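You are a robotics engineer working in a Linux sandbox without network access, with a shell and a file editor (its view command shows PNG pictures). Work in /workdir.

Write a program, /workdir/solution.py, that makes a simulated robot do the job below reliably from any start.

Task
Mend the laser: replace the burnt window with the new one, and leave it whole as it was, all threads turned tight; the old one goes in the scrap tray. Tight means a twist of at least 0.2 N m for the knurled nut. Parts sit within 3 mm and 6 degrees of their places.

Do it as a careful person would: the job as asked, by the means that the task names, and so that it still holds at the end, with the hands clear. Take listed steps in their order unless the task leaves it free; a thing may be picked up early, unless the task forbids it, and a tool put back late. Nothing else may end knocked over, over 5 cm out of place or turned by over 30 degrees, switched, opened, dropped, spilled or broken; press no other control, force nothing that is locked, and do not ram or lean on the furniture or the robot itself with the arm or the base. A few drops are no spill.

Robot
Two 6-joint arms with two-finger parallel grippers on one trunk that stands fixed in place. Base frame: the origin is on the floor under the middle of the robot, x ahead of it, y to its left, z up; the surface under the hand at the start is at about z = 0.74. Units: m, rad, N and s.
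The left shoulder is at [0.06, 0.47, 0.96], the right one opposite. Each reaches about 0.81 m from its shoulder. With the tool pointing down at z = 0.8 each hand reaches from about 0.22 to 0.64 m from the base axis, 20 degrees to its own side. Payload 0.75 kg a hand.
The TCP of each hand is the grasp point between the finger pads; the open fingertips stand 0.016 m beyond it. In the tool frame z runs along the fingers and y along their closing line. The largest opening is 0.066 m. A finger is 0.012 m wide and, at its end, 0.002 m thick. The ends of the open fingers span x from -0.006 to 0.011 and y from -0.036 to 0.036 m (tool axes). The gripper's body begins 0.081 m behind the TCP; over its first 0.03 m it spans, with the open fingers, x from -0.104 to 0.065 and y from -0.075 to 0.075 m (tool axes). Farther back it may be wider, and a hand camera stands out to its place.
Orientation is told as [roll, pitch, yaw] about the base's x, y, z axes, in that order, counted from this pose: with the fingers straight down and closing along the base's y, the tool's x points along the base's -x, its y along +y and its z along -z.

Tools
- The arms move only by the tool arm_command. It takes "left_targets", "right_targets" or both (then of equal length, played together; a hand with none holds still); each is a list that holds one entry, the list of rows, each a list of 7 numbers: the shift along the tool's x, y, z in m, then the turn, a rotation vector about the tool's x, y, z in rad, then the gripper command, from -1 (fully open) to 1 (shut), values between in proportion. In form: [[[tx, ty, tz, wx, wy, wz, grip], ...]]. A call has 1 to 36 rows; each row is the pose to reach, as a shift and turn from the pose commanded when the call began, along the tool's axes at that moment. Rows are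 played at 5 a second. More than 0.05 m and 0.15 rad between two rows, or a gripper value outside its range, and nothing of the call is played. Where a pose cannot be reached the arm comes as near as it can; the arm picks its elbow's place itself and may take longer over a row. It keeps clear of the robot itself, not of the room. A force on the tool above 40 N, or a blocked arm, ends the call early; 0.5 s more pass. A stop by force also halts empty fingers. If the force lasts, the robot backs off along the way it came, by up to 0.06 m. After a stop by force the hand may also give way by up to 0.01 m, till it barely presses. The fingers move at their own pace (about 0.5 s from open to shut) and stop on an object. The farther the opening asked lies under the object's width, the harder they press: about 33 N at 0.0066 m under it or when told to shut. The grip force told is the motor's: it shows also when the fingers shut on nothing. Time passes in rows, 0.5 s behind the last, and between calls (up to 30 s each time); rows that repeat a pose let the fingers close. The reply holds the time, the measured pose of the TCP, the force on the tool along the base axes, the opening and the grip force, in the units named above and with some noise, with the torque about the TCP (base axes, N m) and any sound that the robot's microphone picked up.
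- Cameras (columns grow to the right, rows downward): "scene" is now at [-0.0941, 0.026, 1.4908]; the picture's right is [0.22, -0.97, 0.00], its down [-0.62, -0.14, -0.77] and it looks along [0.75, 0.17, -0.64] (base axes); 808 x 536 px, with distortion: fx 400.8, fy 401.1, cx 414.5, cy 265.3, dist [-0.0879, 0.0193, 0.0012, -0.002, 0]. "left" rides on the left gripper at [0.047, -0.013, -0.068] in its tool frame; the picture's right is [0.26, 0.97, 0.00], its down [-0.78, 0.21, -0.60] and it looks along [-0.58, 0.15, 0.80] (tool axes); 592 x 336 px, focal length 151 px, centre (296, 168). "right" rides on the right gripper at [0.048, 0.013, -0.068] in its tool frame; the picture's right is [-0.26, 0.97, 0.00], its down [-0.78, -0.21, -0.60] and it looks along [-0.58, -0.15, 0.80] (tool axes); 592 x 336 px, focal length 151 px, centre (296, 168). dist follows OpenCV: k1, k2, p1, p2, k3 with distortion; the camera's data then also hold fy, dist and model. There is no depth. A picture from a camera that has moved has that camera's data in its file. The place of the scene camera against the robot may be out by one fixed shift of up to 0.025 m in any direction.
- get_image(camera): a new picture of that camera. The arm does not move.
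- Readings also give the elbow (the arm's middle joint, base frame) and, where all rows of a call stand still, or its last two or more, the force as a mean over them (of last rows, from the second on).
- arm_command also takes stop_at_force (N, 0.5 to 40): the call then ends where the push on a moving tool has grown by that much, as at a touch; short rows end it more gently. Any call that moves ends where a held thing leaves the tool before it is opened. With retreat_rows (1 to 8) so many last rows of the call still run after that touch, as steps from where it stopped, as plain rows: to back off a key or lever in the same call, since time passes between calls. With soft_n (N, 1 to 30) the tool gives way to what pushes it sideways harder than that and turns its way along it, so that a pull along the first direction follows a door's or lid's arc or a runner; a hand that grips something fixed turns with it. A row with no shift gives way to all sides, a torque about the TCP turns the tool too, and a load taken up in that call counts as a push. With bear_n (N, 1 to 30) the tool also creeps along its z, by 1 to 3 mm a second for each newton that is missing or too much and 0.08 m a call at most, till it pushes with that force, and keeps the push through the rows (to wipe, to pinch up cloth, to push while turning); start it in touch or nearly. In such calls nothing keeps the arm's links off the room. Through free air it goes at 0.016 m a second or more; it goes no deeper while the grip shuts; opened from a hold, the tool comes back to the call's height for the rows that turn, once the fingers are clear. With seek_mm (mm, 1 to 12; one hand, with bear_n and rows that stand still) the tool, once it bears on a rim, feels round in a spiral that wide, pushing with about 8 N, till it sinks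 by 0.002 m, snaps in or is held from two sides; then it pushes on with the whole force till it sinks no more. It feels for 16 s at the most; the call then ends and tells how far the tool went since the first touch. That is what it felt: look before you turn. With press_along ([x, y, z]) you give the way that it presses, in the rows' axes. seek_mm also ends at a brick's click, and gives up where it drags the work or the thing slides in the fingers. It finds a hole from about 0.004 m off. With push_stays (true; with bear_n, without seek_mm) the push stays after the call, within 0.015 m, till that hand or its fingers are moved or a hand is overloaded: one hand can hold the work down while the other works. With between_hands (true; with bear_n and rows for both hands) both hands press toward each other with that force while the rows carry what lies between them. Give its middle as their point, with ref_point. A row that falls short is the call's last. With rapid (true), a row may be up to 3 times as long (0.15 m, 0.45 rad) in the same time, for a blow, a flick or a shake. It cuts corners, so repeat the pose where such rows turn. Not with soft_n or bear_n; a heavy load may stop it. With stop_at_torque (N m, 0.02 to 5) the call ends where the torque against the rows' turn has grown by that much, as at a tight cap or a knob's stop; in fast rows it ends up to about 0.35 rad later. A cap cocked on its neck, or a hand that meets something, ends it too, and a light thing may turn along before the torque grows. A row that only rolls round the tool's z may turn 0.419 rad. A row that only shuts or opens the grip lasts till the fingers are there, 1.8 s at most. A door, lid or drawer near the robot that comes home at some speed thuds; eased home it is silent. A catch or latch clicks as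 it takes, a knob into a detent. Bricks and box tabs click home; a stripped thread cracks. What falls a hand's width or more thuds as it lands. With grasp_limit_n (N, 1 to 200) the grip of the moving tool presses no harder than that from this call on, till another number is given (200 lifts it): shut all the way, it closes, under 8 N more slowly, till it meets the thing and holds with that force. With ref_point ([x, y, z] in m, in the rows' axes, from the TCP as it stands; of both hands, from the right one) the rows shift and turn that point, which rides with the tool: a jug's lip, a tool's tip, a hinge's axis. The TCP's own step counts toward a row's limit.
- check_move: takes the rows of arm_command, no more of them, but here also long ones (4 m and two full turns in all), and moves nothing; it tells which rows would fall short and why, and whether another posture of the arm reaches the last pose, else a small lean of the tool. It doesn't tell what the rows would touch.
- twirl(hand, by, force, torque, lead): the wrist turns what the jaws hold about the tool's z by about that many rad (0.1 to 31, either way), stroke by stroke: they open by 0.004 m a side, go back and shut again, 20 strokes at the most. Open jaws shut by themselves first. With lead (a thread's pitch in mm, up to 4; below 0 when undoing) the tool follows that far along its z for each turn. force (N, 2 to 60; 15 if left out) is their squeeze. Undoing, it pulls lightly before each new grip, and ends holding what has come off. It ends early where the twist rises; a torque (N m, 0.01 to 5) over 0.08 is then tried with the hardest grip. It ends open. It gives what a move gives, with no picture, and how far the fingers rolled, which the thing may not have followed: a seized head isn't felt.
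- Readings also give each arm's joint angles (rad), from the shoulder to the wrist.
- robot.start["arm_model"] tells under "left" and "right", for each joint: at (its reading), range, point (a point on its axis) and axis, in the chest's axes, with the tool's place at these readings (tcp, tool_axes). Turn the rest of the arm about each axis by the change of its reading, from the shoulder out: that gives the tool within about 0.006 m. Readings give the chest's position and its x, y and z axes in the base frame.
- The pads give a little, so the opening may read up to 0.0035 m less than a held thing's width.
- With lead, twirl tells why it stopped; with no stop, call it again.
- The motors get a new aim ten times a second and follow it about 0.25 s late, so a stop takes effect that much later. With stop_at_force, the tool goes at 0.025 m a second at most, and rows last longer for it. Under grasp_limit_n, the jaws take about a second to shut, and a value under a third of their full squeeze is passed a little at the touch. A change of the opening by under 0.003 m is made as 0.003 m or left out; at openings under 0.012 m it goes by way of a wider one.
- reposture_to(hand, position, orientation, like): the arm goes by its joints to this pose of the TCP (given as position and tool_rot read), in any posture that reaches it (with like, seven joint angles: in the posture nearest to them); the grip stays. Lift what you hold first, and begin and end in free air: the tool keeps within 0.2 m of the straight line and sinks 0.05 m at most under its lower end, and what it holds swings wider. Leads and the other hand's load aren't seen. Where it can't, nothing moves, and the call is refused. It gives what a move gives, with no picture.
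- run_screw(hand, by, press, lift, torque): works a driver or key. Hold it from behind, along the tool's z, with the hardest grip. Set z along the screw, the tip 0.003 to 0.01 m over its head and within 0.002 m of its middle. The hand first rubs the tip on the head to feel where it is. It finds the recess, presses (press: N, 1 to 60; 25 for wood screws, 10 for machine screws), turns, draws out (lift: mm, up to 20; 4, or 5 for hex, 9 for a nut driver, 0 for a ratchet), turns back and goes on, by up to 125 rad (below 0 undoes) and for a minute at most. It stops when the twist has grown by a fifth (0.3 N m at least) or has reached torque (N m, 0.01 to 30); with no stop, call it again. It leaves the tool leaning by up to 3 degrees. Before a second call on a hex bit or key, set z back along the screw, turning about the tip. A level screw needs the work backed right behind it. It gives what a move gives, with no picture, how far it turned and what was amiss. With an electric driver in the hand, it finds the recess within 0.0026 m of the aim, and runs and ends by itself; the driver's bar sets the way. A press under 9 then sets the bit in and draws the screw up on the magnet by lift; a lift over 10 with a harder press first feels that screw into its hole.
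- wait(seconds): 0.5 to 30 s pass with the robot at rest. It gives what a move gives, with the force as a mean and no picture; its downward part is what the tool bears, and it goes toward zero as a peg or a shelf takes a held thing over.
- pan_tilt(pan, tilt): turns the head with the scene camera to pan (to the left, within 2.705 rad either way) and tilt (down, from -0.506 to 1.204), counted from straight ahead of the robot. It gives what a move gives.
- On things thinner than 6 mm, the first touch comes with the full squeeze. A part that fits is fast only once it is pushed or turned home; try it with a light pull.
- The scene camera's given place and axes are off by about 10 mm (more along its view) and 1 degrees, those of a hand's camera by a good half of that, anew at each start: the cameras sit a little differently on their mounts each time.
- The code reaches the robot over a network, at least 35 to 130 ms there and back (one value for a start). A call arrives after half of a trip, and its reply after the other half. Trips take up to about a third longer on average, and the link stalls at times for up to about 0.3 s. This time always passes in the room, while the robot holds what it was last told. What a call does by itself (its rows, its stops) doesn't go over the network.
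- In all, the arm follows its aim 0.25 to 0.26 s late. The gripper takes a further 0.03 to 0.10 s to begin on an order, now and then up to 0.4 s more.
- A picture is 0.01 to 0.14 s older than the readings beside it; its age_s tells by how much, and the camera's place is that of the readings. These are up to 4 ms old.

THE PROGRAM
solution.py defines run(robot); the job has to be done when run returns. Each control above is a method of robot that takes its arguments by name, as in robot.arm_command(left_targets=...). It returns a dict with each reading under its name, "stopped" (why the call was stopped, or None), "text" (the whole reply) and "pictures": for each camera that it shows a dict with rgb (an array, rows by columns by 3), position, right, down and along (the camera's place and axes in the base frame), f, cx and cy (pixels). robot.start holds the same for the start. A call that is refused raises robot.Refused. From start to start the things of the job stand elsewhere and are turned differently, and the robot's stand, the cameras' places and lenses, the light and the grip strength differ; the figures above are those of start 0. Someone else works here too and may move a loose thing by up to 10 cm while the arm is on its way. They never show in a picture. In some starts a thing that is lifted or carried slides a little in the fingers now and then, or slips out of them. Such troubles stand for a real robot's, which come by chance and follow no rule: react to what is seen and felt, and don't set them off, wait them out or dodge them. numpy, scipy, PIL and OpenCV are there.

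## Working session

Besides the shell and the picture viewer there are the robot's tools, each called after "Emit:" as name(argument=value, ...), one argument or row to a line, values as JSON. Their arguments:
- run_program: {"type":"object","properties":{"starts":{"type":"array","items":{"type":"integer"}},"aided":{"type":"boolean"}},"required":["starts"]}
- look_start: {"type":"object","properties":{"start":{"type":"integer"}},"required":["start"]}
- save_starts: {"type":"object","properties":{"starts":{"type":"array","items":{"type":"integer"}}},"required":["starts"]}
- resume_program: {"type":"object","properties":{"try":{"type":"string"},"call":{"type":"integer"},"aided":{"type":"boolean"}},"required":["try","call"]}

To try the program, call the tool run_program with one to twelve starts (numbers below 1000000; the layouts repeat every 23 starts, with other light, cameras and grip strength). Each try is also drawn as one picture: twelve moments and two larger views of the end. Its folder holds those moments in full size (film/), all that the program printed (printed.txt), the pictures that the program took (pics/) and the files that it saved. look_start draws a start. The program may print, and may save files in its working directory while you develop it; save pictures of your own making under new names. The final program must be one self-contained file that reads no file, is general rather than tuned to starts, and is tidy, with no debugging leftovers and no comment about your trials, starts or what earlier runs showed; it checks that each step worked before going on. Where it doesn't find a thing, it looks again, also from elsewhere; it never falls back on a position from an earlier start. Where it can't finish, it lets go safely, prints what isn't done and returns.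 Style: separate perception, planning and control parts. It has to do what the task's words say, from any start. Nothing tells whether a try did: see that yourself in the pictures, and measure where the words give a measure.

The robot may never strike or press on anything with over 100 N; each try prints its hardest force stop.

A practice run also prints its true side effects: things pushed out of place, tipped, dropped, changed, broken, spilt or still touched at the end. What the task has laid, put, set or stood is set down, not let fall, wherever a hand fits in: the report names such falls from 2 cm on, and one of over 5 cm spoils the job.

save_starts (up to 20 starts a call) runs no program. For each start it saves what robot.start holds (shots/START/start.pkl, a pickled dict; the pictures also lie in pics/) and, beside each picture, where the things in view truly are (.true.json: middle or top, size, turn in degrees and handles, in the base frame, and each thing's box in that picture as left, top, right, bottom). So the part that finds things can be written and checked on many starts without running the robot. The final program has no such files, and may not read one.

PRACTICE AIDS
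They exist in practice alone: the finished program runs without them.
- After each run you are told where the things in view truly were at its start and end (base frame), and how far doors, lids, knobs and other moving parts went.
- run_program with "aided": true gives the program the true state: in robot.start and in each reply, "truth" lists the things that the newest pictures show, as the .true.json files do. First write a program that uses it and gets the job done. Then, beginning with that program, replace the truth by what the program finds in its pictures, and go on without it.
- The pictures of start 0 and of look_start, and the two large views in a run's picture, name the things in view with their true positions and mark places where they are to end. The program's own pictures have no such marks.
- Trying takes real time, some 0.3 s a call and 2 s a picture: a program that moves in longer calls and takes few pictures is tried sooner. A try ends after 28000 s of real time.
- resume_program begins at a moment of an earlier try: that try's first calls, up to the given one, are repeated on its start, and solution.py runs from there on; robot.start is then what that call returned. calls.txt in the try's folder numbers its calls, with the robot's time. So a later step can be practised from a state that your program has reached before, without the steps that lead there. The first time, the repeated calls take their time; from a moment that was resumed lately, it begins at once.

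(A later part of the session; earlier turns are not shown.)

```bash
cd /workdir; cat dev/src/d_survey.py dev/src/e_chain.py
```

```text
# ======================================================================
# Perception: finding things by their colour, and the cameras on the hands
# ======================================================================

class Overview:
    """A view laid out on a level grid, its colours taken relative to the table's."""

    STEP = 3 * MM
    CORNER = np.array([0.15, -0.6])
    CELLS = np.stack(np.meshgrid(np.arange(190), np.arange(420), indexing="ij"), -1) * STEP + CORNER
    # Beyond these cells are the leaflet, with its pictures of the parts, and the next table.
    WORKPLACE = (CELLS[..., 0] < 0.62) & (abs(CELLS[..., 1]) < 0.54)
    RIM = 11 * MM

    def __init__(self, view):
        self.view = view
        self.logs = np.log(cv2.GaussianBlur(view.rgb.astype(np.float32), (0, 0), 0.6) + 8)
        self.table = np.zeros(3, np.float32)
        colours, seen = self.layer(0)
        lit = seen & (abs(self.CELLS - (0.42, 0)) < (0.2, 0.5)).all(axis=2) & (colours[..., 2] > np.log(45))
        if lit.any():
            self.table = np.median(colours[lit], axis=0)

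    def sample(self, points):
        """Redness, blueness and brightness at rows of points, and which are in sight."""
        at = self.view.project(points).astype(np.float32)
        r, g, b = cv2.split(cv2.remap(self.logs, at[..., 0], at[..., 1], cv2.INTER_LINEAR))
        seen = self.view.shows(points.reshape(-1, 3)).reshape(r.shape)
        return np.dstack([r - g, b - g, (r + g + b) / 3]) - self.table, seen

    def layer(self, height):
        return self.sample(np.dstack([self.CELLS, np.full(self.CELLS.shape[:2], TABLE_Z + height)]))

    def bare_table(self):
        """Which cells show nothing but the table."""
        colours, seen = self.layer(0)
        return seen & bare(cv2.blur(colours, (3, 3)))

    def patch(self, T, half, height):
        """The colours seen on a level patch of a thing."""
        points = grid(np.linspace(-half[0], half[0], 9), np.linspace(-half[1], half[1], 15), [height])
        colours, seen = self.sample(carry(T, points)[None])
        return colours[seen]

    def shows(self, kind, T):
        """Whether the colour of that kind shows at a pose."""
        colours = self.patch(T, np.array(kind.half) * 0.7, kind.level)
        return len(colours) > 10 and kind.colour(colours).mean() > 0.4

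    def is_clear(self, T):
        """Whether a window shows the green of clear glass, not soot."""
        colours = self.patch(T, (6 * MM, 6 * MM), WINDOW.height)
        return len(colours) > 10 and glassy(colours).mean() > 0.5

    def novelty(self, earlier, height):
        """How much each cell differs both from its surroundings and from an earlier overview, soft shadows aside."""
        now, before = (overview.layer(height)[0] * (2, 2, 1) for overview in (self, earlier))
        details = [np.linalg.norm(layer - cv2.blur(layer, (21, 21)), axis=2) for layer in (now, now - before)]
        return ramp(np.minimum(*details), 0.08, 0.24)

    def search(self, kind, height=0.0, count=4, least=0.4, earlier=None):
        """The poses at which a patch of that kind's outline stands out, the best first.

        It stands out by its colour, or by being new since an earlier overview.
        """
        colours, seen = self.layer(height + kind.level)
        match = kind.colour(colours) if earlier is None else self.novelty(earlier, height + kind.level)
        match, seen = (match * seen).astype(np.float32), seen.astype(np.float32)
        spill = min(kind.level, kind.height - kind.level)
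        reach = int(np.hypot(*np.add(kind.half, spill + self.RIM)) / self.STEP)
        around = np.stack(np.mgrid[-reach:reach + 1, -reach:reach + 1], -1) * self.STEP
        yaws = [0.0] if kind is NUT else np.arange(-90, 90, 5) * DEG
        merits = []
        for yaw in yaws:
            local = around @ turn(UP * yaw)[:2, :2]
            beyond = np.linalg.norm(local, axis=2) - NUT_RADIUS if kind is NUT else (abs(local) - kind.half).max(axis=2)
            inner = ramp(beyond, self.STEP / 2, -self.STEP / 2)
            rim = ramp(beyond, 0, 2 * spill) * (beyond < spill + self.RIM)
            means = []
            for mask, share in ((inner, 0.6), (rim, 0.5)):
                mask = (mask / mask.sum()).astype(np.float32)
                means.append(cv2.filter2D(match, -1, mask) / np.maximum(cv2.filter2D(seen, -1, mask), share))
            merits.append(means[0] - 1.5 * means[1])
        merit, best_yaw = np.max(merits, axis=0) * self.WORKPLACE, np.argmax(merits, axis=0)
        found = []
        while len(found) < count and merit.max() > least:
            cell = np.unravel_index(merit.argmax(), merit.shape)
            found.append(level_pose((*self.CELLS[cell], TABLE_Z + height), yaws[best_yaw[cell]]))
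            merit[np.linalg.norm(self.CELLS - self.CELLS[cell], axis=2) < kind.half[1] + self.RIM] = 0
        return found

    def centred(self, kind, guess):
        """A level guess, moved to the middle of the patch of colour around it and turned along that."""
        colours, seen = self.layer(guess[2, 3] - TABLE_Z + 18 * MM)
        cells = self.CELLS[seen & (kind.colour(colours) > 0.5)]
        for _ in range(4):
            near = cells[(abs((cells - guess[:2, 3]) @ guess[:2, :2]) < np.add(kind.half, 0.018)).all(axis=1)]
            if len(near) < 10:
                break
            across = np.linalg.eigh(np.cov(near.T))[1][:, 0]
            guess = level_pose((*near.mean(axis=0), guess[2, 3]), np.arctan2(across[1], across[0]))
        return guess


def fit_thing(view, shape, T, doubt, tries=4, least=0.55):
    """The pose of a thing that is expected at T, or None if it does not show there."""
    fit = Fit(view, [(shape, T)], T, doubt, tries)
    return fit.motion @ T if fit.score > least and fit.count >= 20 else None


def fit_loose(view, kind, T, doubt, tries, marks=20):
    """How well a loose part shows near T with at least so many marks, and its pose; the axes of doubt are level ones."""
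    shape = FALLEN_NUT if kind is NUT and not upright(T) else kind.shape
    fit = Fit(view, [(shape, T)], level_pose(carry(T, UP * kind.level), yaw_of(T)), doubt, tries)
    return fit.score * (fit.count >= marks), fit.motion @ T


def follow(view, part, distance, angle):
    """Brings the pose of a loose part up to date; tells whether it showed near the old one."""
    kind, tipping = part.kind, 0.01 if part.kind in (NUT, TRAY) else 0.04
    # In a flat line of sight, an error of the camera's pitch shows as one of height.
    height = max(3 * MM, distance * np.linalg.norm(unit(view.camera[:3, 3] - part.pose[:3, 3])[:2]))
    score, seen = fit_loose(view, kind, part.pose, [tipping, tipping, angle, distance, distance, height], 8)
    # A nut may mirror the table, so its outline alone will do if that fits well.
    coloured = kind is TRAY or kind is NUT and score > 0.62 or Overview(view).shows(kind, seen)
    if score < (0.4 if kind is NUT else 0.46) or not coloured:
        return False
    part.pose = seen
    return True


def attitudes(kind):
    """The ways in which a part may have come to rest."""
    if kind is NUT:
        lying = [level_pose((0, 0, 0), yaw) @ resting(NUT, (tilt, 0, 0))
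                 for tilt, yaw in grid((PROPPED, np.pi / 2), np.arange(0, 360, 30) * DEG)]
        return [resting(NUT, (0, 0, 0)), resting(NUT, (np.pi, 0, 0))] + lying
    rolls = (0.35, 0.75, 1.2, np.pi / 2) + (2.08,) * (kind is NOZZLE)
    spins = [(0, roll, 0) for roll in rolls] + [(pitch, 0, 0) for pitch in (0.2, 0.55)]
    return [resting(kind, (0, 0, 0))] + [resting(kind, way * np.array(spin)) for spin in spins for way in (1, -1)]


def lies_over(point, half, T):
    """Whether a point is over the oblong with that half outline about a pose."""
    return (abs(carry(inverse(T), point)[:2]) < half).all()


def fit_fallen(view, part, guess, laser, flats):
    """The likeliest poses of a part that has come to rest anyhow near a level guess, each after its score.

    A nut may lie on one of the flats, each given by half its outline, its height and its pose.
    """
    overview, kind = Overview(view), part.kind
    near = [T for T in overview.search(kind, guess[2, 3] - TABLE_Z) if apart(T, guess) < 0.045]
    guess = min(near, key=lambda T: apart(T, guess), default=guess)
    if kind is NUT:
        grounds = {max([guess[2, 3]] + [TABLE_Z + top for half, top, T in flats if lies_over(point, half, T)])
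                   for point in ring_marks(guess[:3, 3], 8 * MM, 6)[0]}
        fits = [fit_loose(view, kind, pose((*guess[:2, 3], ground)) @ A, [0.03, 0.03, 0.15, 4 * MM, 4 * MM, 3 * MM], 4, 40)
                for ground in grounds for A in attitudes(kind)]
    else:
        middle, doubt = overview.centred(kind, guess), [0.09, 0.15, 0.08, 7 * MM, 10 * MM, 6 * MM]
        fits = [fit_loose(view, kind, (guess if near and not on_edge(A) else middle) @ A, doubt, 6, 50) for A in attitudes(kind)]

    def likely(score, T):
        foot = np.r_[carry(T, UP * kind.level)[:2], lowest(kind, T) + 4 * MM]
        if score < (0.4 if kind is NUT else 0.5) or not on_edge(T) and clearance([(BODY[:3], laser)], foot[None]) < 0:
            return False
        if kind is NUT:
            return foot[2] < TABLE_Z + 0.04 or lies_over(foot, (PLATE_X, PLATE_Y), laser)
        return overview.shows(kind, T) and (not part.clean or on_edge(T) or overview.is_clear(T))
    return sorted((fit for fit in fits if likely(*fit)), key=lambda fit: -fit[0])[:5]


def agreement(views, T):
    """How well a nut at about T shows in all of several views, each of which may be a little off."""
    pivot, doubt = level_pose(carry(T, UP * NUT.level)), [0.02, 0.02, 0.05, 4 * MM, 4 * MM, 2 * MM]
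    fits = [Fit(view, [(FALLEN_NUT, T)], pivot, doubt) for view in views]
    # The few marks of an upright nut also fit one that stands on its head, so that one gets a start.
    return np.mean([fit.score if fit.count >= 30 else 0.45 for fit in fits]) + 0.08 * (tilt_of(T) > 2.5)


def suspects(view, earlier, part, others, heights, last):
    """Level poses at which a view shows what may be a part, each with the trust it earns: 1 where it plainly lies so.

    others are the things known to be elsewhere. What has a nut's size and is new
    since an earlier view comes first, then good likenesses near the last known
    place, at any of the heights. Faint ones count too: a plate on its edge shows little.
    """
    view.screens += swollen(others, 4 * MM)
    overview, kind, found = Overview(view), part.kind, []
    fresh = overview.search(kind, least=0.45, earlier=Overview(earlier)) if earlier and kind is NUT else []
    for height in heights:
        for guess in overview.search(kind, height, least=0.4 if kind in (NUT, TRAY) else 0.22):
            score, T = fit_loose(view, kind, guess, [0.03, 0.04, 0.08, 6 * MM, 6 * MM, 3 * MM], 6)
            plain = kind is not NUT and score > (0.4 if kind is TRAY else 0.58) and tilt_of(T) < 0.14 and not height
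            plain = plain and (kind is not WINDOW or overview.is_clear(T) == part.clean)
            guess = level_pose((*T[:2, 3], TABLE_Z), yaw_of(T)) if plain else guess
            found.append((apart(guess, last) - 0.3 * score - plain, guess, float(plain)))
    return [(guess, 0.15) for guess in fresh] + [suspect[1:] for suspect in sorted(found, key=lambda suspect: suspect[0])]


def unchanged(view, earlier, part, T, share=0.7):
    """Whether that share of a part's place at T is in sight, and looks as in an earlier view, if there is one."""
    points = carry(T, part.underside + UP * part.kind.level)
    x, y = np.round(view.project(points[view.shows(points)])).astype(int).T
    if earlier is None or len(x) < share * len(points):
        return False
    return (abs(view.tone[y, x] - earlier.tone[y, x]).max(axis=1) > 0.08).mean() < 0.1


class Scout:
    """The scene camera, set right by the laser."""

    def __init__(self, robot):
        self.robot, self.error = robot, np.eye(4)

    def view(self):
        picture = self.robot.get_image(camera="scene")["pictures"]["scene"]
        return View(picture, self.error @ camera_pose(picture), [PLATFORM])

    def find_laser(self, things, seat):
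        """The pose of the whole laser, given in its own frame with the seat of its nozzle."""
        for pan in (0.0, 0.3, -0.3):
            self.robot.pan_tilt(pan=pan, tilt=0.82)
            view = self.view()
            for guess in Overview(view).search(NOZZLE, seat[2, 3]):
                guess = guess @ inverse(seat)
                fit = Fit(view, [(shape, guess @ T) for shape, T in things], guess,
                          [0.01, 0.01, 0.06, 10 * MM, 7 * MM, 10 * MM], 6)
                if fit.score > 0.58:
                    seen = fit.motion @ guess
                    laser = level_pose((*seen[:2, 3], TABLE_Z), yaw_of(seen))
                    self.error = laser @ inverse(seen) @ self.error
                    return laser
        raise Trouble("the laser is not in sight")


class Eye:
    """The camera on a hand. Its fingers tell how it is mounted, the laser where the hand truly is."""

    def __init__(self, robot, arm):
        self.robot, self.arm, self.mount = robot, arm, None

    def _picture(self):
        return self.robot.get_image(camera=self.arm.side)["pictures"][self.arm.side]

    def calibrate(self):
        picture = self._picture()
        view = View(picture, inverse(self.arm.reading) @ camera_pose(picture))
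        fit = FingerFit(view, self.arm.opening, [0.006] * 3 + [4 * MM, 4 * MM, 10 * MM])
        if fit.score > 0.75:
            self.mount = inverse(fit.motion) @ view.camera
        return self.mount is not None

    def view(self):
        tool = self.arm.tool
        return View(self._picture(), tool @ self.mount, [(finger_shape(max(self.arm.opening, 0)), tool), PLATFORM])

    def sight(self, view, things, angle, distance, tries=3):
        """Corrects the arm's pose by things whose places are known; tells whether they showed."""
        tool = self.arm.tool
        fit = Fit(view, things, pose(tool[:3, 3]), [angle] * 3 + [distance] * 3, tries)
        if fit.score < 0.55 or fit.count < 15:
            return False
        self.arm.believe(inverse(fit.motion) @ tool)
        view.correct(inverse(fit.motion))
        return True


# ======================================================================
# Planning: what an arm can reach
# ======================================================================

BASE, SHOULDER, ELBOW, ROLL = 0, 1, 2, 5
HAND_LENGTH = 0.1997
FULL_OPENING = 66 * MM


def hand_pose(place, yaw, lean=(0, 0, 0)):
    return pose(place, turn(lean) @ turn(UP * yaw) @ TOOL_DOWN)


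def heading(T):
    """Splits a tool's orientation into its yaw and its lean."""
    axis = np.cross(UP, -T[:3, 2])
    lean = unit(axis) * np.arctan2(np.linalg.norm(axis), -T[2, 2])
    return yaw_of(turn(-lean) @ T[:3, :3] @ TOOL_DOWN), lean


def wrist_of(T):
    return T[:3, 3] - HAND_LENGTH * T[:3, 2]


def shares(steps):
    """How much of a move of so many steps is done after each row, easing in and out."""
    speeds = np.ones(int(steps) + 1)
    if steps > 2:
        speeds = np.r_[0.25, 0.5, 0.75, speeds[2:], 0.65, 0.3]
    return np.cumsum(speeds) / speeds.sum()


class Chain:
    """The six turning joints of one arm, as the robot describes them."""

    JOINTS = [0, 1, 3, 4, 5, 6]
    REACH = 0.603

    def __init__(self, start, side):
        model = start["arm_model"][side]
        chest = pose(start["chest position"], np.array(start["chest axes"]).T)
        self.rest = np.array(model["at"])[self.JOINTS]
        self.range = np.array(model["range"])[self.JOINTS]
        self.points = carry(chest, np.array(model["point"])[self.JOINTS])
        self.axes = np.array([unit(chest[:3, :3] @ model["axis"][j]) for j in self.JOINTS])
        self.home = chest @ pose(model["tcp"], nearest_turn(np.array(model["tool_axes"]).T))
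        self.shoulder, self.sign = self.points[SHOULDER], 1 if side == "left" else -1

    def tool(self, angles):
        """The tool's pose, and how it shifts and turns with each joint."""
        T, axes, points = np.eye(4), [], []
        for axis, point, spin in zip(self.axes, self.points, turn(self.axes * (angles - self.rest)[:, None])):
            axes.append(T[:3, :3] @ axis)
            points.append(carry(T, point))
            T = T @ pose(point - spin @ point, spin)
        T = T @ self.home
        return T, np.vstack([np.cross(axes, T[:3, 3] - np.array(points)).T, np.array(axes).T])

    def solve(self, goal, angles):
        """The joint angles for a pose, in the posture of the given ones."""
        for _ in range(40):
            T, rates = self.tool(angles)
            miss = np.concatenate(gap(T, goal))
            if abs(miss).max() < 1e-5:
                break
            step = np.linalg.solve(rates.T @ rates + 1e-6 * np.eye(6), rates.T @ miss)
            angles = angles + step / max(1, abs(step).max() / 0.25)
            angles[ELBOW] = max(angles[ELBOW], 0.3)
        return angles

    def with_shoulder(self, angles, shoulder):
        """The same place of the tool from another shoulder angle, at the cost of a slight tilt."""
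        rates = self.tool(angles)[1] * np.array([1, 1, 1, 0.02, 0.02, 0.02])[:, None]
        change = shoulder - angles[SHOULDER]
        others = np.linalg.lstsq(np.delete(rates, SHOULDER, axis=1), -rates[:, SHOULDER] * change, rcond=None)[0]
        return angles + np.insert(others, SHOULDER, change)

    def arc(self, angles, shoulder, elbow):
        """Poses along a turn of shoulder and elbow, with the hand's orientation kept."""
        start = self.tool(angles)[0]
        change = np.array([0, shoulder, elbow, 0, 0, 0])
        return [shifted(start, wrist_of(self.tool(angles + share * change)[0]) - wrist_of(start))
                for share in shares(max(abs(shoulder) / 0.035, abs(elbow) / 0.07))]

    def tuck(self, T, by):
        """Poses that swing the hand toward the shoulder about the wrist."""
        axis = unit(np.cross(UP, wrist_of(T) - self.shoulder))
        about = pose(wrist_of(T))
        return [about @ pose(axes=turn(axis * by * share)) @ inverse(about) @ T for share in shares(by / 0.1)]

    def radius(self, T):
        return np.linalg.norm((T[:3, 3] - self.shoulder)[:2])

    def stretch(self, T):
        return np.linalg.norm(wrist_of(T) - self.shoulder)

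    def bearing(self, T):
        away = wrist_of(T) - self.shoulder
        return np.arctan2(-self.sign * away[1], away[0])

    def roll(self, T):
        return wrap(self.bearing(T) + self.sign * heading(T)[0])

    def within_reach(self, T, stretch=REACH):
        """Leans a pose about its TCP until the wrist can be there."""
        for _ in range(6):
            excess = self.stretch(T) - stretch
            if excess < 1e-5:
                break
            axis = np.cross(T[:3, 2], unit(wrist_of(T) - self.shoulder))
            T = pose(T[:3, 3], turn(axis * excess / HAND_LENGTH / max(axis @ axis, 0.2)) @ T[:3, :3])
        return T

    def reaches(self, T, stretch=0.59):
        """Whether a pose leaves every joint some room."""
        if not 0.2 < self.stretch(T) < stretch or abs(self.roll(T)) > 2.85:
            return False
        angles = self.solve(T, np.array([self.bearing(T), 0.6, 1.2, 0.0, 1.3, self.roll(T)]))
        room = np.minimum(angles - self.range[:, 0], self.range[:, 1] - angles)
        return bool((room > (0.1, 0.04, 0.1, 0.1, 0.1, 0.12)).all())

    def path(self, start, goal, pace):
        """Poses along the straight way, turning as the roll joint allows."""
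        (yaw0, lean0), (yaw1, lean1) = heading(start), heading(goal)
        swing = wrap(yaw1 - yaw0)
        needed = self.sign * (self.roll(goal) - self.roll(start) - self.bearing(goal) + self.bearing(start))
        swing += 2 * np.pi * np.round((needed - swing) / (2 * np.pi))
        shift = goal[:3, 3] - start[:3, 3]
        steps = max(np.linalg.norm(shift) / pace, abs(swing) / 0.125, np.linalg.norm(lean1 - lean0) / 0.1)
        return [hand_pose(start[:3, 3] + s * shift, yaw0 + s * swing, lean0 + s * (lean1 - lean0))
                for s in shares(steps)]
```

```bash
cd /workdir; cat dev/src/e_plan.py dev/src/f_arm.py
```

```text
# ======================================================================
# Planning: what lies where, how to grip it and where to put it
# ======================================================================

# The tool's pose as seen from the middle of the pads' hold on a nut.
FROM_PADS = pose((0, 0, -9 * MM))
NUT_PADS = NUT.tips + FINGERTIP[2] + FROM_PADS[2, 3]
# How far a hand that is at the table may lean: with its camera underneath, and with it on top.
LEANS = (-0.93, 0.68)
# The attitudes in which a nut may be let go, the most upright first.
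NUT_RELEASES = [resting(NUT, (way * tilt, 0, 0))
                for tilt, way in grid((0, 0.12, 0.22, PROPPED, np.pi / 2, 1.78, 1.98, np.pi), (1, -1))[1:-1]]


def plate_grip(kind, way, lean=0.25, cant=0.0, along=0.0):
    """The tool's pose on a plate, gripped across; way +1 leans the wrist toward the plate's +y."""
    tips = max(kind.tips, 2.5 * MM + abs(cant) * FULL_OPENING / 2)
    return hand_pose((0, along, tips), way * np.pi / 2, (-way * lean, cant, 0)) @ pose(-FINGERTIP)


def nut_grips(P, easy):
    """Grips on a nut that lies at P, with their costs; easy is the yaw that suits the arm.

    The fingers take its head, or both ends of one that lies level. Leaning
    one way to pick a fallen nut up, and the other to set it down, turns it.
    """
    if abs(P[2, 2]) < 0.7:
        ways = [(np.arctan2(P[1, 2], P[0, 2]) + k * np.pi / 2, NUT_HEIGHT / 2 if k % 2 else NUT_PADS)
                for k in range(0, 4, 1 if abs(P[2, 2]) < 0.2 else 2)]
    else:
        ways = [(easy + swing, NUT_PADS) for swing in np.arange(-3, 3.1, 0.5)]
    for (yaw, along), lean in itertools.product(ways, np.arange(-10, 8) * 0.09):
        T = level_pose(carry(P, UP * along), yaw) @ hand_pose((0, 0, 0), 0, (0, lean, 0)) @ FROM_PADS
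        T = shifted(T, UP * max(lowest(NUT, P) + 3 * MM - carry(T, FINGER[:2])[:, 2].min(), 0))
        grip = inverse(P) @ T
        awkward = max(3 * lean, -6 * lean) + 5 * by_ends(grip) + 10 * (slant(grip) > 0.1)
        yield abs(wrap(yaw - easy)) + awkward + 10 * least_tilt(NUT, grip), grip


def plate_grips(kind, easy):
    """Grips on a plate, with their costs; easy is the way that suits the arm."""
    alongs, cants = ((0, 0.012, -0.012), [0]) if kind is NOZZLE else ((0, 0.018, -0.018, 0.034, -0.034), (0, 0.1, -0.1))
    for way, lean, cant, along in grid((1, -1), (0.25, 0.1, 0.4, 0.55, 0, -0.15, -0.3, -0.45), cants, alongs):
        cost = abs(lean - 0.25) + 5 * abs(cant) + 12 * abs(along) + 0.2 * (way != easy)
        yield cost, plate_grip(kind, way, lean, cant, along)


def approach(T, opening):
    """Points that a hand passes on the last of its way to T."""
    points = carry(T, np.vstack([finger_points(opening), PALM]))
    return np.vstack([points - back * T[:3, 2] for back in (0, 0.04, 0.08)])


def slant(grip):
    """The angle between a hand and the upright axis of the part that it grips."""
    return np.arccos(np.clip(-grip[2, 2], -1, 1))


def by_ends(grip):
    """Whether the fingers close along a nut's axis."""
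    return abs(grip[2, 1]) > 0.7


def ways_down(kind, grip):
    """The attitudes in which a hand can set a part down, the most upright first."""
    def possible(T):
        return LEANS[0] < np.arctan2(T[2, 0], -T[2, 2]) < LEANS[1] and abs(T[2, 1]) < 0.3
    return (A for A in NUT_RELEASES if possible(A @ grip)) if kind is NUT else [np.eye(4)]


def least_tilt(kind, grip):
    """How nearly upright a part can be set down once it is gripped so."""
    return min((tilt_of(A) for A in ways_down(kind, inverse(squared(inverse(grip))))), default=np.pi)


def settled(P):
    """The pose that a part takes when it is let go at P: it tips onto its base, or a nut onto its side."""
    tilt = tilt_of(P)
    rest = 0 if tilt < 0.3 else np.pi / 2 if 1.6 < tilt < 2.1 else tilt
    return pose(P[:3, 3], turn(unit(np.cross(UP, P[:3, 2])) * (rest - tilt)) @ P[:3, :3])


def squared(hold):
    """A part's pose in the tool frame once the pads have centred it, with its x along their closing line."""
    if by_ends(inverse(hold)):
        return hold
    x, z = np.array([0, np.copysign(1, hold[1, 0]), 0]), unit(hold[:3, 2] * (1, 0, 1))
    return pose(hold[:3, 3] * (1, 0, 1), np.c_[x, np.cross(z, x), z])


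def stroke_pose(arm, place, way):
    """The tool's pose on a nut whose underside is at place, ready for a half turn; way +1 is clockwise.

    Where the arm cannot hold the hand upright, it leans about the pads.
    """
    pads = place + UP * NUT_PADS
    yaw = way * np.pi / 2 - arm.chain.sign * arm.chain.bearing(hand_pose(pads, 0))
    T = hand_pose(pads, yaw) @ FROM_PADS
    for _ in range(3):
        T = pose(pads, arm.as_true(arm.chain.within_reach(arm.as_read(T), 0.597))[:3, :3]) @ FROM_PADS
    return T


class Part:
    """A thing that can be moved.

    pose is where it was last seen and seat its place on the laser; without is a
    view of the scene from a time when it was surely not on the table, and tried
    holds the tool's poses in the attempts to pick it up since it was last held.
    """

    def __init__(self, name, kind, seat=(0, 0, 0), seated=False, clean=False):
        self.name, self.kind, self.seat, self.seated, self.clean = name, kind, pose(seat), seated, clean
        self.pose, self.without, self.tried, self.half_turns = None, None, [], 0
        self.half = np.max([hull.corners[:, :2] for hull in kind.bulk], axis=(0, 1))
        self.underside = grid(np.linspace(-1, 1, 4) * self.half[0], np.linspace(-1, 1, 9) * self.half[1], [0])


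class Bench:
    """What is known of the things on the table."""

    # Where the body of a gripper may be: off the robot, the walls, the leaflet and the table.
    AIRSPACE = np.array([(0.185, -0.545, TABLE_Z + 0.016), (0.66, 0.545, 2)])
    # How much wider than a part the fingers open, and how far they keep from other things.
    ROOMY, CRAMPED = (16 * MM, 8 * MM), (9 * MM, 1.5 * MM)
    CLOSE, PRESS_OPENING = 18 * MM, 62 * MM

    def __init__(self):
        self.tray = Part("scrap tray", TRAY)
        self.new = Part("new window", WINDOW, (0, 0, BODY_TOP), clean=True)
        self.burnt = Part("burnt window", WINDOW, (0, 0, BODY_TOP), seated=True)
        self.block = Part("air jet block", BLOCK, (0, 0, 93 * MM), seated=True)
        self.nozzle = Part("nozzle", NOZZLE, (0, 0, 107.8 * MM), seated=True)
        self.nuts = [Part("left nut", NUT, (0, STUD_Y, 115 * MM), seated=True),
                     Part("right nut", NUT, (0, -STUD_Y, 115 * MM), seated=True)]
        self.parts = [self.tray, self.new, self.burnt, self.block, self.nozzle, *self.nuts]
        self.bare = None
        self.place_laser(np.eye(4))

    def place_laser(self, laser):
        self.laser = laser
        for part in self.parts:
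            if part.seated:
                part.pose = self.seat(part)

    def seat(self, part):
        return self.laser @ part.seat

    def seat_for(self, part, grip, arm):
        """The seat of a plate, turned end for end if the wrist would else lie on the far side."""
        return min((self.seat(part), self.seat(part) @ HALF_TURN), key=lambda P: arm.chain.stretch(P @ grip))

    @property
    def top(self):
        return TABLE_Z + (LASER_TOP if self.nozzle.seated else STUD_TOP)

    @property
    def plates(self):
        """The plates that are on the studs."""
        return [part for part in self.parts if part.seated and part.kind is not NUT]

    @property
    def stack(self):
        """The height of the uppermost face of the laser."""
        return max([BODY_TOP] + [part.seat[2, 3] + thickness(part.kind) for part in self.plates])

    def _others(self, *parts):
        return [part for part in self.parts if part.pose is not None and part not in parts]

    def loose(self, *without):
        return [part for part in self._others(*without) if not part.seated]

    def laser_things(self, *without):
        return [(BODY, self.laser)] + [(p.kind.shape, p.pose) for p in self._others(*without) if p.seated]

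    def buried(self):
        """The plates that lie under another one."""
        return sorted(self.plates, key=lambda plate: plate.seat[2, 3])[:-1]

    def things(self, *without):
        return [(BODY, self.laser)] + [(p.kind.bulk, p.pose) for p in self._others(*without)]

    def solids(self, *without):
        return [(BODY_BULK, self.laser)] + [(p.kind.bulk, p.pose) for p in self._others(*without)]

    def flats(self, part):
        """What a part may come to lie on: half the outline, the height and the pose of each."""
        plates = [plate for plate in self.loose(part, self.tray, *self.nuts) if upright(plate.pose)]
        return [(BASE_HALF, BASE_TOP, self.laser)] + [(p.kind.half, thickness(p.kind), p.pose) for p in plates]

    def in_tray(self, part):
        return part.pose is not None and lies_over(part.pose[:3, 3], (0.04, 0.06), self.tray.pose)

    def on_table(self, part):
        return part.pose is not None and lowest(part.kind, part.pose) < TABLE_Z + 0.04

    def hand_fits(self, arm, part, T, opening, margin):
        """Whether a hand can come to T along its own axis, touching nothing but the part."""
        palm, (low, high) = carry(T, PALM), self.AIRSPACE
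        if carry(arm.as_read(T), PALM)[:, 0].min() < low[0] or (palm[:, 1:] < low[1:]).any() or (palm > high - margin).any():
            return False
        return arm.reaches(T, stretch=0.588) and clearance(self.solids(part), approach(T, opening)) > margin

    def neighbours(self, part, points):
        """The other loose things that come close to some points."""
        return [other for other in self.loose(part) if clearance([(other.kind.bulk, other.pose)], points) < self.CLOSE]

    def opening(self, arm, part, P, grip, fits=(ROOMY, CRAMPED)):
        """How far the fingers open for a grip on a part that lies at P; None where they have no room."""
        T, floor = P @ grip, min(TABLE_Z, lowest(part.kind, P))
        for slack, margin in fits:
            opening = part.kind.width + slack
            if carry(T, finger_points(opening))[:, 2].min() > floor and self.hand_fits(arm, part, T, opening, margin):
                return opening
        return None

    def in_sight(self, part, P, T):
        """Whether a hand at T has a free sight of a part at P."""
        return not hidden(self.things(part), carry(T, LENS), carry(P, [UP * part.kind.level])).any()

    def grips(self, arm, part, P, suits):
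        """The tool's possible poses in the frame of a part that lies at P, the easiest first; none that failed twice."""
        sign = arm.chain.sign
        options = nut_grips(P, sign * np.pi / 2) if part.kind is NUT else plate_grips(part.kind, sign * np.sign(P[1, 1]))

        def failures(T):
            return sum(apart(T, other) < 0.02 and T[:3, 0] @ other[:3, 0] > 0.85 for other in part.tried)
        options = [grip for _, grip in sorted(options, key=lambda option: option[0])
                   if suits(part, grip) and failures(P @ grip) < 2]
        for fit, grip in itertools.product((self.ROOMY, self.CRAMPED), options):
            if self.opening(arm, part, P, grip, [fit]):
                if fit is self.CRAMPED or self.in_sight(part, P, backed(P @ grip, 0.08)):
                    yield grip

    def hovers(self, arm, part, P, heights):
        """Poses from which a hand's camera has a free sight of a place, the nearest first."""
        target, inward = P[:3, 3] + UP * 0.012, unit(np.cross(UP, arm.chain.shoulder - P[:3, 3]))
        off_platform, off_wall = np.array([(0, 0.35, 0), (np.copysign(0.35, P[1, 3]), 0, 0)])
        leans = (np.zeros(3), 0.3 * inward, 0.6 * inward, off_platform, off_platform + 0.3 * inward, off_wall)
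        for height, swing in grid(heights, (0, -1.1, 1.1, -2.2, 2.2, 3.1)):
            for lean in leans:
                T = backed(hand_pose(target, arm.chain.sign * (np.pi / 2 + swing), lean), height)
                if self.in_sight(part, P, T) and self.hand_fits(arm, part, T, FULL_OPENING, 0.015):
                    yield T
                    break

    def _sweeps(self, arm, part, T, shift):
        return all(self.hand_fits(arm, part, shifted(T, share * shift), self.PRESS_OPENING, 4 * MM) for share in (0, 0.5, 1))

    def topples(self, arm, part):
        """Ways to push a plate that stands on its edge over onto its base: the tool's pose and its shift."""
        P, corners = part.pose, carry(part.pose, part.kind.shape[0].corners)
        crest, baseward = corners[np.argsort(corners[:, 2])[4:]].mean(axis=0), -unit(P[:3, 2] * (1, 1, 0))
        flat = carry(level_pose((*crest[:2], TABLE_Z + 5 * MM), yaw_of(P)), part.underside)
        ways = [baseward] if part.kind is NOZZLE else [baseward, -baseward]
        for way in sorted(ways, key=lambda way: -clearance(self.solids(part), flat + 0.03 * way)):
            behind = level_pose(crest - 0.028 * way - 0.016 * UP, yaw_of(P))
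            for cant, lean, yaw in grid((0, 0.2, -0.2), (0, 0.25, -0.25), (0, np.pi)):
                T = behind @ hand_pose((0, 0, 0), yaw, (cant, lean, 0)) @ pose(-FINGERTIP)
                if self._sweeps(arm, part, T, 0.055 * way):
                    yield T, 0.055 * way

    def drags(self, arm, part):
        """Ways to draw a plate aside with the fingertips on its top: the tool's pose and its shift, the shortest first."""
        P, others, rim = part.pose, self.solids(part), carry(part.pose, part.underside)
        rim[:, 2] = np.maximum(rim[:, 2], TABLE_Z) + 5 * MM
        least = min(clearance(others, rim), 3 * MM) - 1.5 * MM
        presses = [P @ hand_pose((0, 0, thickness(part.kind)), yaw, (0, lean, 0)) @ pose(-FINGERTIP)
                   for lean, yaw in grid((0, 0.3, -0.3, 0.5, -0.5), (0, np.pi))]
        presses = [T for T in presses if self.hand_fits(arm, part, T, self.PRESS_OPENING, 4 * MM)]
        for length, angle in grid((0.04, 0.07, 0.1, 0.14), yaw_of(P) + np.arange(12) * np.pi / 6) if presses else ():
            shift = length * np.array([np.cos(angle), np.sin(angle), 0])
            swept = np.vstack([rim + share * shift for share in np.linspace(0.1, 1, 10)])
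            if clearance(others, swept) > least and swept[:, 0].min() > min(rim[:, 0].min(), 0.2) - MM:
                yield from itertools.islice(((T, shift) for T in presses if self._sweeps(arm, part, T, shift)), 1)

    @staticmethod
    def suits_laser(part, grip):
        """Whether a part that is held so can be put on the studs."""
        if part.kind is NUT:
            return slant(grip) < 0.1
        lean = (grip[:3, :3].T @ -UP)[:2]
        return -0.45 < lean[0] < -0.15 and abs(lean[1]) < 0.08 and abs(grip[1, 3]) < 0.018

    def _room(self, part, reserved):
        """For each cell of an Overview, how far the bare table reaches around it."""
        free = self.bare.copy()
        for half, T in [(BASE_HALF, self.laser)] + [(p.half, p.pose) for p in self._others(part)] + reserved:
            free &= (abs((Overview.CELLS - T[:2, 3]) @ T[:2, :2]) > half).any(axis=2)
        return cv2.distanceTransform(free.astype(np.uint8), cv2.DIST_L2, 5) * Overview.STEP

    def spots(self, arm, part, grip, reserved, shared=False, attitude=np.eye(4)):
        """Poses on the bare table at which an arm can put a part down in an attitude, the best first.

        Shared ones lie between the arms. The others keep to the arm's own side,
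        to leave the middle free.
        """
        room = self._room(part, reserved)
        places = grid(np.arange(0.27, 0.585, 0.01), np.arange(-0.45, 0.455, 0.01))
        own, other = (np.linalg.norm(places * (1, side) - arm.chain.shoulder[:2], axis=1) for side in (1, -1))
        cost = 4 * np.maximum(own - 0.5, 0) + 4 * np.maximum(0.34 - own, 0)
        cost += 4 * np.maximum(0.3 - places[:, 0], 0) + 2 * np.maximum(places[:, 0] - self.laser[0, 3] - 0.01, 0)
        if shared:
            cost += 3 * np.maximum(other - 0.5, 0)
        else:
            cost += np.maximum(0.66 - other, 0) + 0.3 * np.linalg.norm(places - self.laser[:2, 3], axis=1)
        easy = arm.chain.sign * np.pi / 2 - heading(attitude @ grip)[0]
        options = []
        for swing in np.arange(-3, 5) * np.pi / 4:
            covered = places[:, None] + (part.underside @ turn(UP * (easy + swing)).T)[:, :2]
            least = room[tuple(np.round((covered - Overview.CORNER) / Overview.STEP).astype(int).T)].min(axis=0)
            total = cost + 0.12 * abs(swing) - 6 * np.minimum(least, 0.042)
            usable = (least > 0.022) & (own < (0.53 if part.kind is NOZZLE else 0.62))
            options += [(total[i], i, easy + swing) for i in np.flatnonzero(usable)]
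        options.sort()
        for _, i, yaw in options[:300] + options[300::11]:
            spot = level_pose((*places[i], TABLE_Z), yaw) @ attitude
            if self.hand_fits(arm, part, spot @ grip, part.kind.width + self.ROOMY[0], self.ROOMY[1]):
                yield spot
# ======================================================================
# Control: one arm
# ======================================================================

# How fast each joint's lead is learnt: in free air, on the studs, against a stop.
FREE = np.array([0.5, 0.7, 0.35, 0.4, 0.35, 0.4])
GUIDED = np.array([0.0, 0.7, 0.3, 0.0, 0.0, 0.0])
BLOCKED = np.zeros(6)


def grip_for(opening):
    return float(np.clip(1 - 2 * opening / FULL_OPENING, -1, 1))


class Arm:
    """Moves a hand to true poses in spite of soft, sticking joints.

    The motors' readings differ from the truth by twist and offset, which
    sightings keep up to date. A joint is ordered past its aim by the sag it has
    shown and, when it has to move, by its play as well. The shoulder can only
    move in jumps, so it stays put while the other joints do the fine work.
    """

    STAY, EASY_ELBOW = 0.011, 1.15
    SAG_PER_KG = np.array([0, -0.03, -0.015, 0, 0, 0])
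    PLAY = np.array([0.0015, 0.022, 0.003, 0.003, 0.003, 0.006])
    SMALLEST = np.array([0.0006, 0.003, 0.002, 0.002, 0.002, 0.003])

    def __init__(self, robot, side):
        self.robot, self.side, self.chain = robot, side, Chain(robot.start, side)
        self.twist, self.offset = np.eye(3), np.zeros(3)
        self.grip, self.mass = -1.0, 0.0
        self.sag, self.play = np.array([0, -0.022, 0, 0, 0, 0]), self.PLAY.copy()
        self._note(robot.start)
        self.order, self.aim = self.angles, self.angles

    def _note(self, reply):
        def value(name):
            return np.array(reply[f"{self.side}_{name}"], float)
        self.reading = pose(value("position"), Rotation.from_euler("xyz", value("tool_rot")).as_matrix() @ TOOL_DOWN)
        self.angles = self.chain.solve(self.reading, value("joint angles")[Chain.JOINTS])
        self.opening, self.force = float(value("width")), value("wrist_force")
        self.torque = value("wrist_torque")

    def anchor(self):
        """Makes the commanded pose a known one."""
        self._note(self.robot.reposture_to(
            hand=self.side, position=self.reading[:3, 3].tolist(),
            orientation=Rotation.from_matrix(self.reading[:3, :3] @ TOOL_DOWN).as_euler("xyz").tolist(),
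            like=np.insert(self.order, 2, 0.0).tolist()))

    # ---- readings and truth

    @property
    def tool(self):
        return self.as_true(self.reading)

    @property
    def aimed(self):
        return self.as_true(self.chain.tool(self.aim)[0])

    @property
    def twisting(self):
        """The clockwise torque that the hand puts on what it holds."""
        return -float(self.torque @ self.reading[:3, 2])

    def as_true(self, T):
        return pose(T[:3, 3] + self.offset, self.twist @ T[:3, :3])

    def as_read(self, T):
        return pose(T[:3, 3] - self.offset, self.twist.T @ T[:3, :3])

    def believe(self, tool):
        """Takes tool as the true pose at the present readings."""
        self.twist = tool[:3, :3] @ self.reading[:3, :3].T
        self.offset = tool[:3, 3] - self.reading[:3, 3]

    def reaches(self, T, **limits):
        return self.chain.reaches(self.as_read(T), **limits)

    # ---- joint orders

    def _play(self, orders, grips, **options):
        """Sends joint orders as rows of allowed length; tells whether all were played."""
        rows, last = [], self.order
        for order, grip in zip(orders, grips):
            order = np.clip(order, self.chain.range[:, 0] + 0.005, self.chain.range[:, 1] - 0.005)
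            shift, spin = gap(self.chain.tool(last)[0], self.chain.tool(order)[0])
            only_roll = not (order - last)[:ROLL].any()
            count = 1 + int(max(np.linalg.norm(shift) / 0.045, np.linalg.norm(spin) / (0.41 if only_roll else 0.145),
                                abs(order - last)[SHOULDER] / 0.07, abs(order - last)[ELBOW] / 0.1))
            rows += [(last + (order - last) * (i + 1) / count, grip) for i in range(count)]
            last = order
        while rows:
            count = next((i for i, row in enumerate(rows[:36]) if abs(row[0] - self.order).sum() > 4.5), 36)
            batch, rows = rows[:count], rows[count:]
            back = inverse(self.chain.tool(self.order)[0])
            steps = [(back @ self.chain.tool(order)[0], grip) for order, grip in batch]
            targets = [[float(v) for v in (*T[:3, 3], *turn_of(T[:3, :3]), grip)] for T, grip in steps]
            reply = self.robot.arm_command(**{f"{self.side}_targets": [targets]}, **options)
            self._note(reply)
            self.order, self.grip = batch[-1]
            if reply["stopped"] or "out of reach" in reply["text"]:
                self.order = self.aim = self.angles
                if "left the tool" in (reply["stopped"] or ""):
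                    raise Slipped("it slipped out of the fingers")
                if "stop_at_torque" not in options or "torque" not in (reply["stopped"] or ""):
                    raise Blocked(f"the {self.side} arm did not get through")
                return False
        return True

    def _follow(self, poses, learn, stay):
        aims = [self.aim]
        for T in poses:
            aims.append(self.chain.solve(self.chain.within_reach(T), aims[-1]))
        aims, before = np.array(aims[1:]), self.angles
        sinking = aims[:, SHOULDER] - before[SHOULDER]
        if sinking.max() < stay and -sinking.min() < (0.06 if self._strained() else stay):
            aims = np.array([self.chain.with_shoulder(aim, before[SHOULDER]) for aim in aims])
        orders, reached, ways = [], before, np.zeros(6)
        for aim in aims:
            moves = abs(aim - reached) > self.SMALLEST
            ways, reached = np.where(moves, np.sign(aim - reached), ways), np.where(moves, aim, reached)
            orders.append(aim + self.sag + ways * self.play)
        slack = (orders[0] - aims[0] + before - self.order)[SHOULDER]
        if abs(slack) > 0.015:
            orders.insert(0, self.order + slack * np.eye(6)[SHOULDER])
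        if ways[SHOULDER]:
            orders += [orders[-1], orders[-1], orders[-1] - ways * self.play * np.eye(6)[SHOULDER]]
        self._play(orders, [self.grip] * len(orders))
        self.aim = aims[-1]
        trail = learn * np.clip(self.aim - self.angles, -0.02, 0.02)
        trail[SHOULDER] *= abs(ways[SHOULDER])
        self.sag = np.clip(self.sag + trail * (1 - 0.25 * abs(ways)), -0.08, 0.05)
        self.play = np.clip(self.play + 0.25 * trail * ways, 0.7 * self.PLAY, 1.4 * self.PLAY)

    def _strained(self):
        """Whether the load is too far out for the shoulder to raise it."""
        return self.mass > 0.35 and self.chain.radius(self.reading) > 0.57

    def _draw_in(self, goal):
        """Shortens a long reach by one joint at a time.

        If the shoulder rises while the nearly straight elbow bends, their
        friction reads as a force that stops the arm.
        """
        aim = self.chain.solve(self.chain.within_reach(goal), self.aim)
        bend = min(aim[ELBOW], self.EASY_ELBOW) - self.aim[ELBOW]
        rise = self.angles[SHOULDER] - aim[SHOULDER]
        if self._strained():
            if rise < 0.06:
                return
            self._follow(self.chain.tuck(self.chain.tool(self.aim)[0], 0.5), BLOCKED, 0.06)
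        count = 1 + int(bend / 0.2)
        for part in [bend / count] * count if bend > 0.05 and rise > 2 * self.STAY else ():
            spare = min(0.15 * part, max(self.aim[ELBOW] - 0.45, 0))
            self._follow(self.chain.arc(self.aim, -0.52 * part, -spare), FREE, 0)
            self._follow(self.chain.arc(self.aim, 0, part + spare), BLOCKED, 3 * self.STAY)

    # ---- moves

    def glide(self, goal, pace=0.03, learn=FREE, stay=STAY):
        """Goes straight to a true pose; the shoulder stays if it would turn by less than stay."""
        if learn is FREE:
            self._draw_in(self.as_read(goal))
        start = self.chain.tool(self.aim)[0]
        self._follow(self.chain.path(start, self.as_read(goal), pace), learn, stay)

    def settle(self, goal, near=1.0 * MM, height=1.5 * MM, level=1.4 * DEG, rounds=8):
        """Repeats the aim until the readings show the hand there."""
        goal = self.as_true(self.chain.within_reach(self.as_read(goal)))
        for left in range(rounds, -1, -1):
            shift, spin = gap(self.tool, goal)
            if np.linalg.norm(shift[:2]) < near and abs(shift[2]) < height and np.linalg.norm(spin) < level:
                return True
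            if left:
                self.glide(goal, pace=0.01)
        return False

    def bear(self, mass):
        """Allows for a load of that mass from now on."""
        self.sag = self.sag + (mass - self.mass) * self.SAG_PER_KG
        self.mass = mass

    def open_to(self, opening):
        """Moves the fingers. A stop by force halts them and eases the arm, so they get a second order."""
        try:
            self._play([self.order] * 2, [grip_for(opening)] * 2)
        except Blocked:
            self._play([self.order] * 2, [grip_for(opening)] * 2)

    def spin(self, by, step=0.4, **options):
        """Rolls the hand about its own axis, clockwise as seen from behind."""
        count = int(abs(by) / step) + 1
        change = -self.chain.sign * by * np.eye(6)[ROLL]
        self.aim = self.aim + change
        orders = [self.order + change * (i + 1) / count for i in range(count)]
        return self._play(orders, [self.grip] * len(orders), **options)
```

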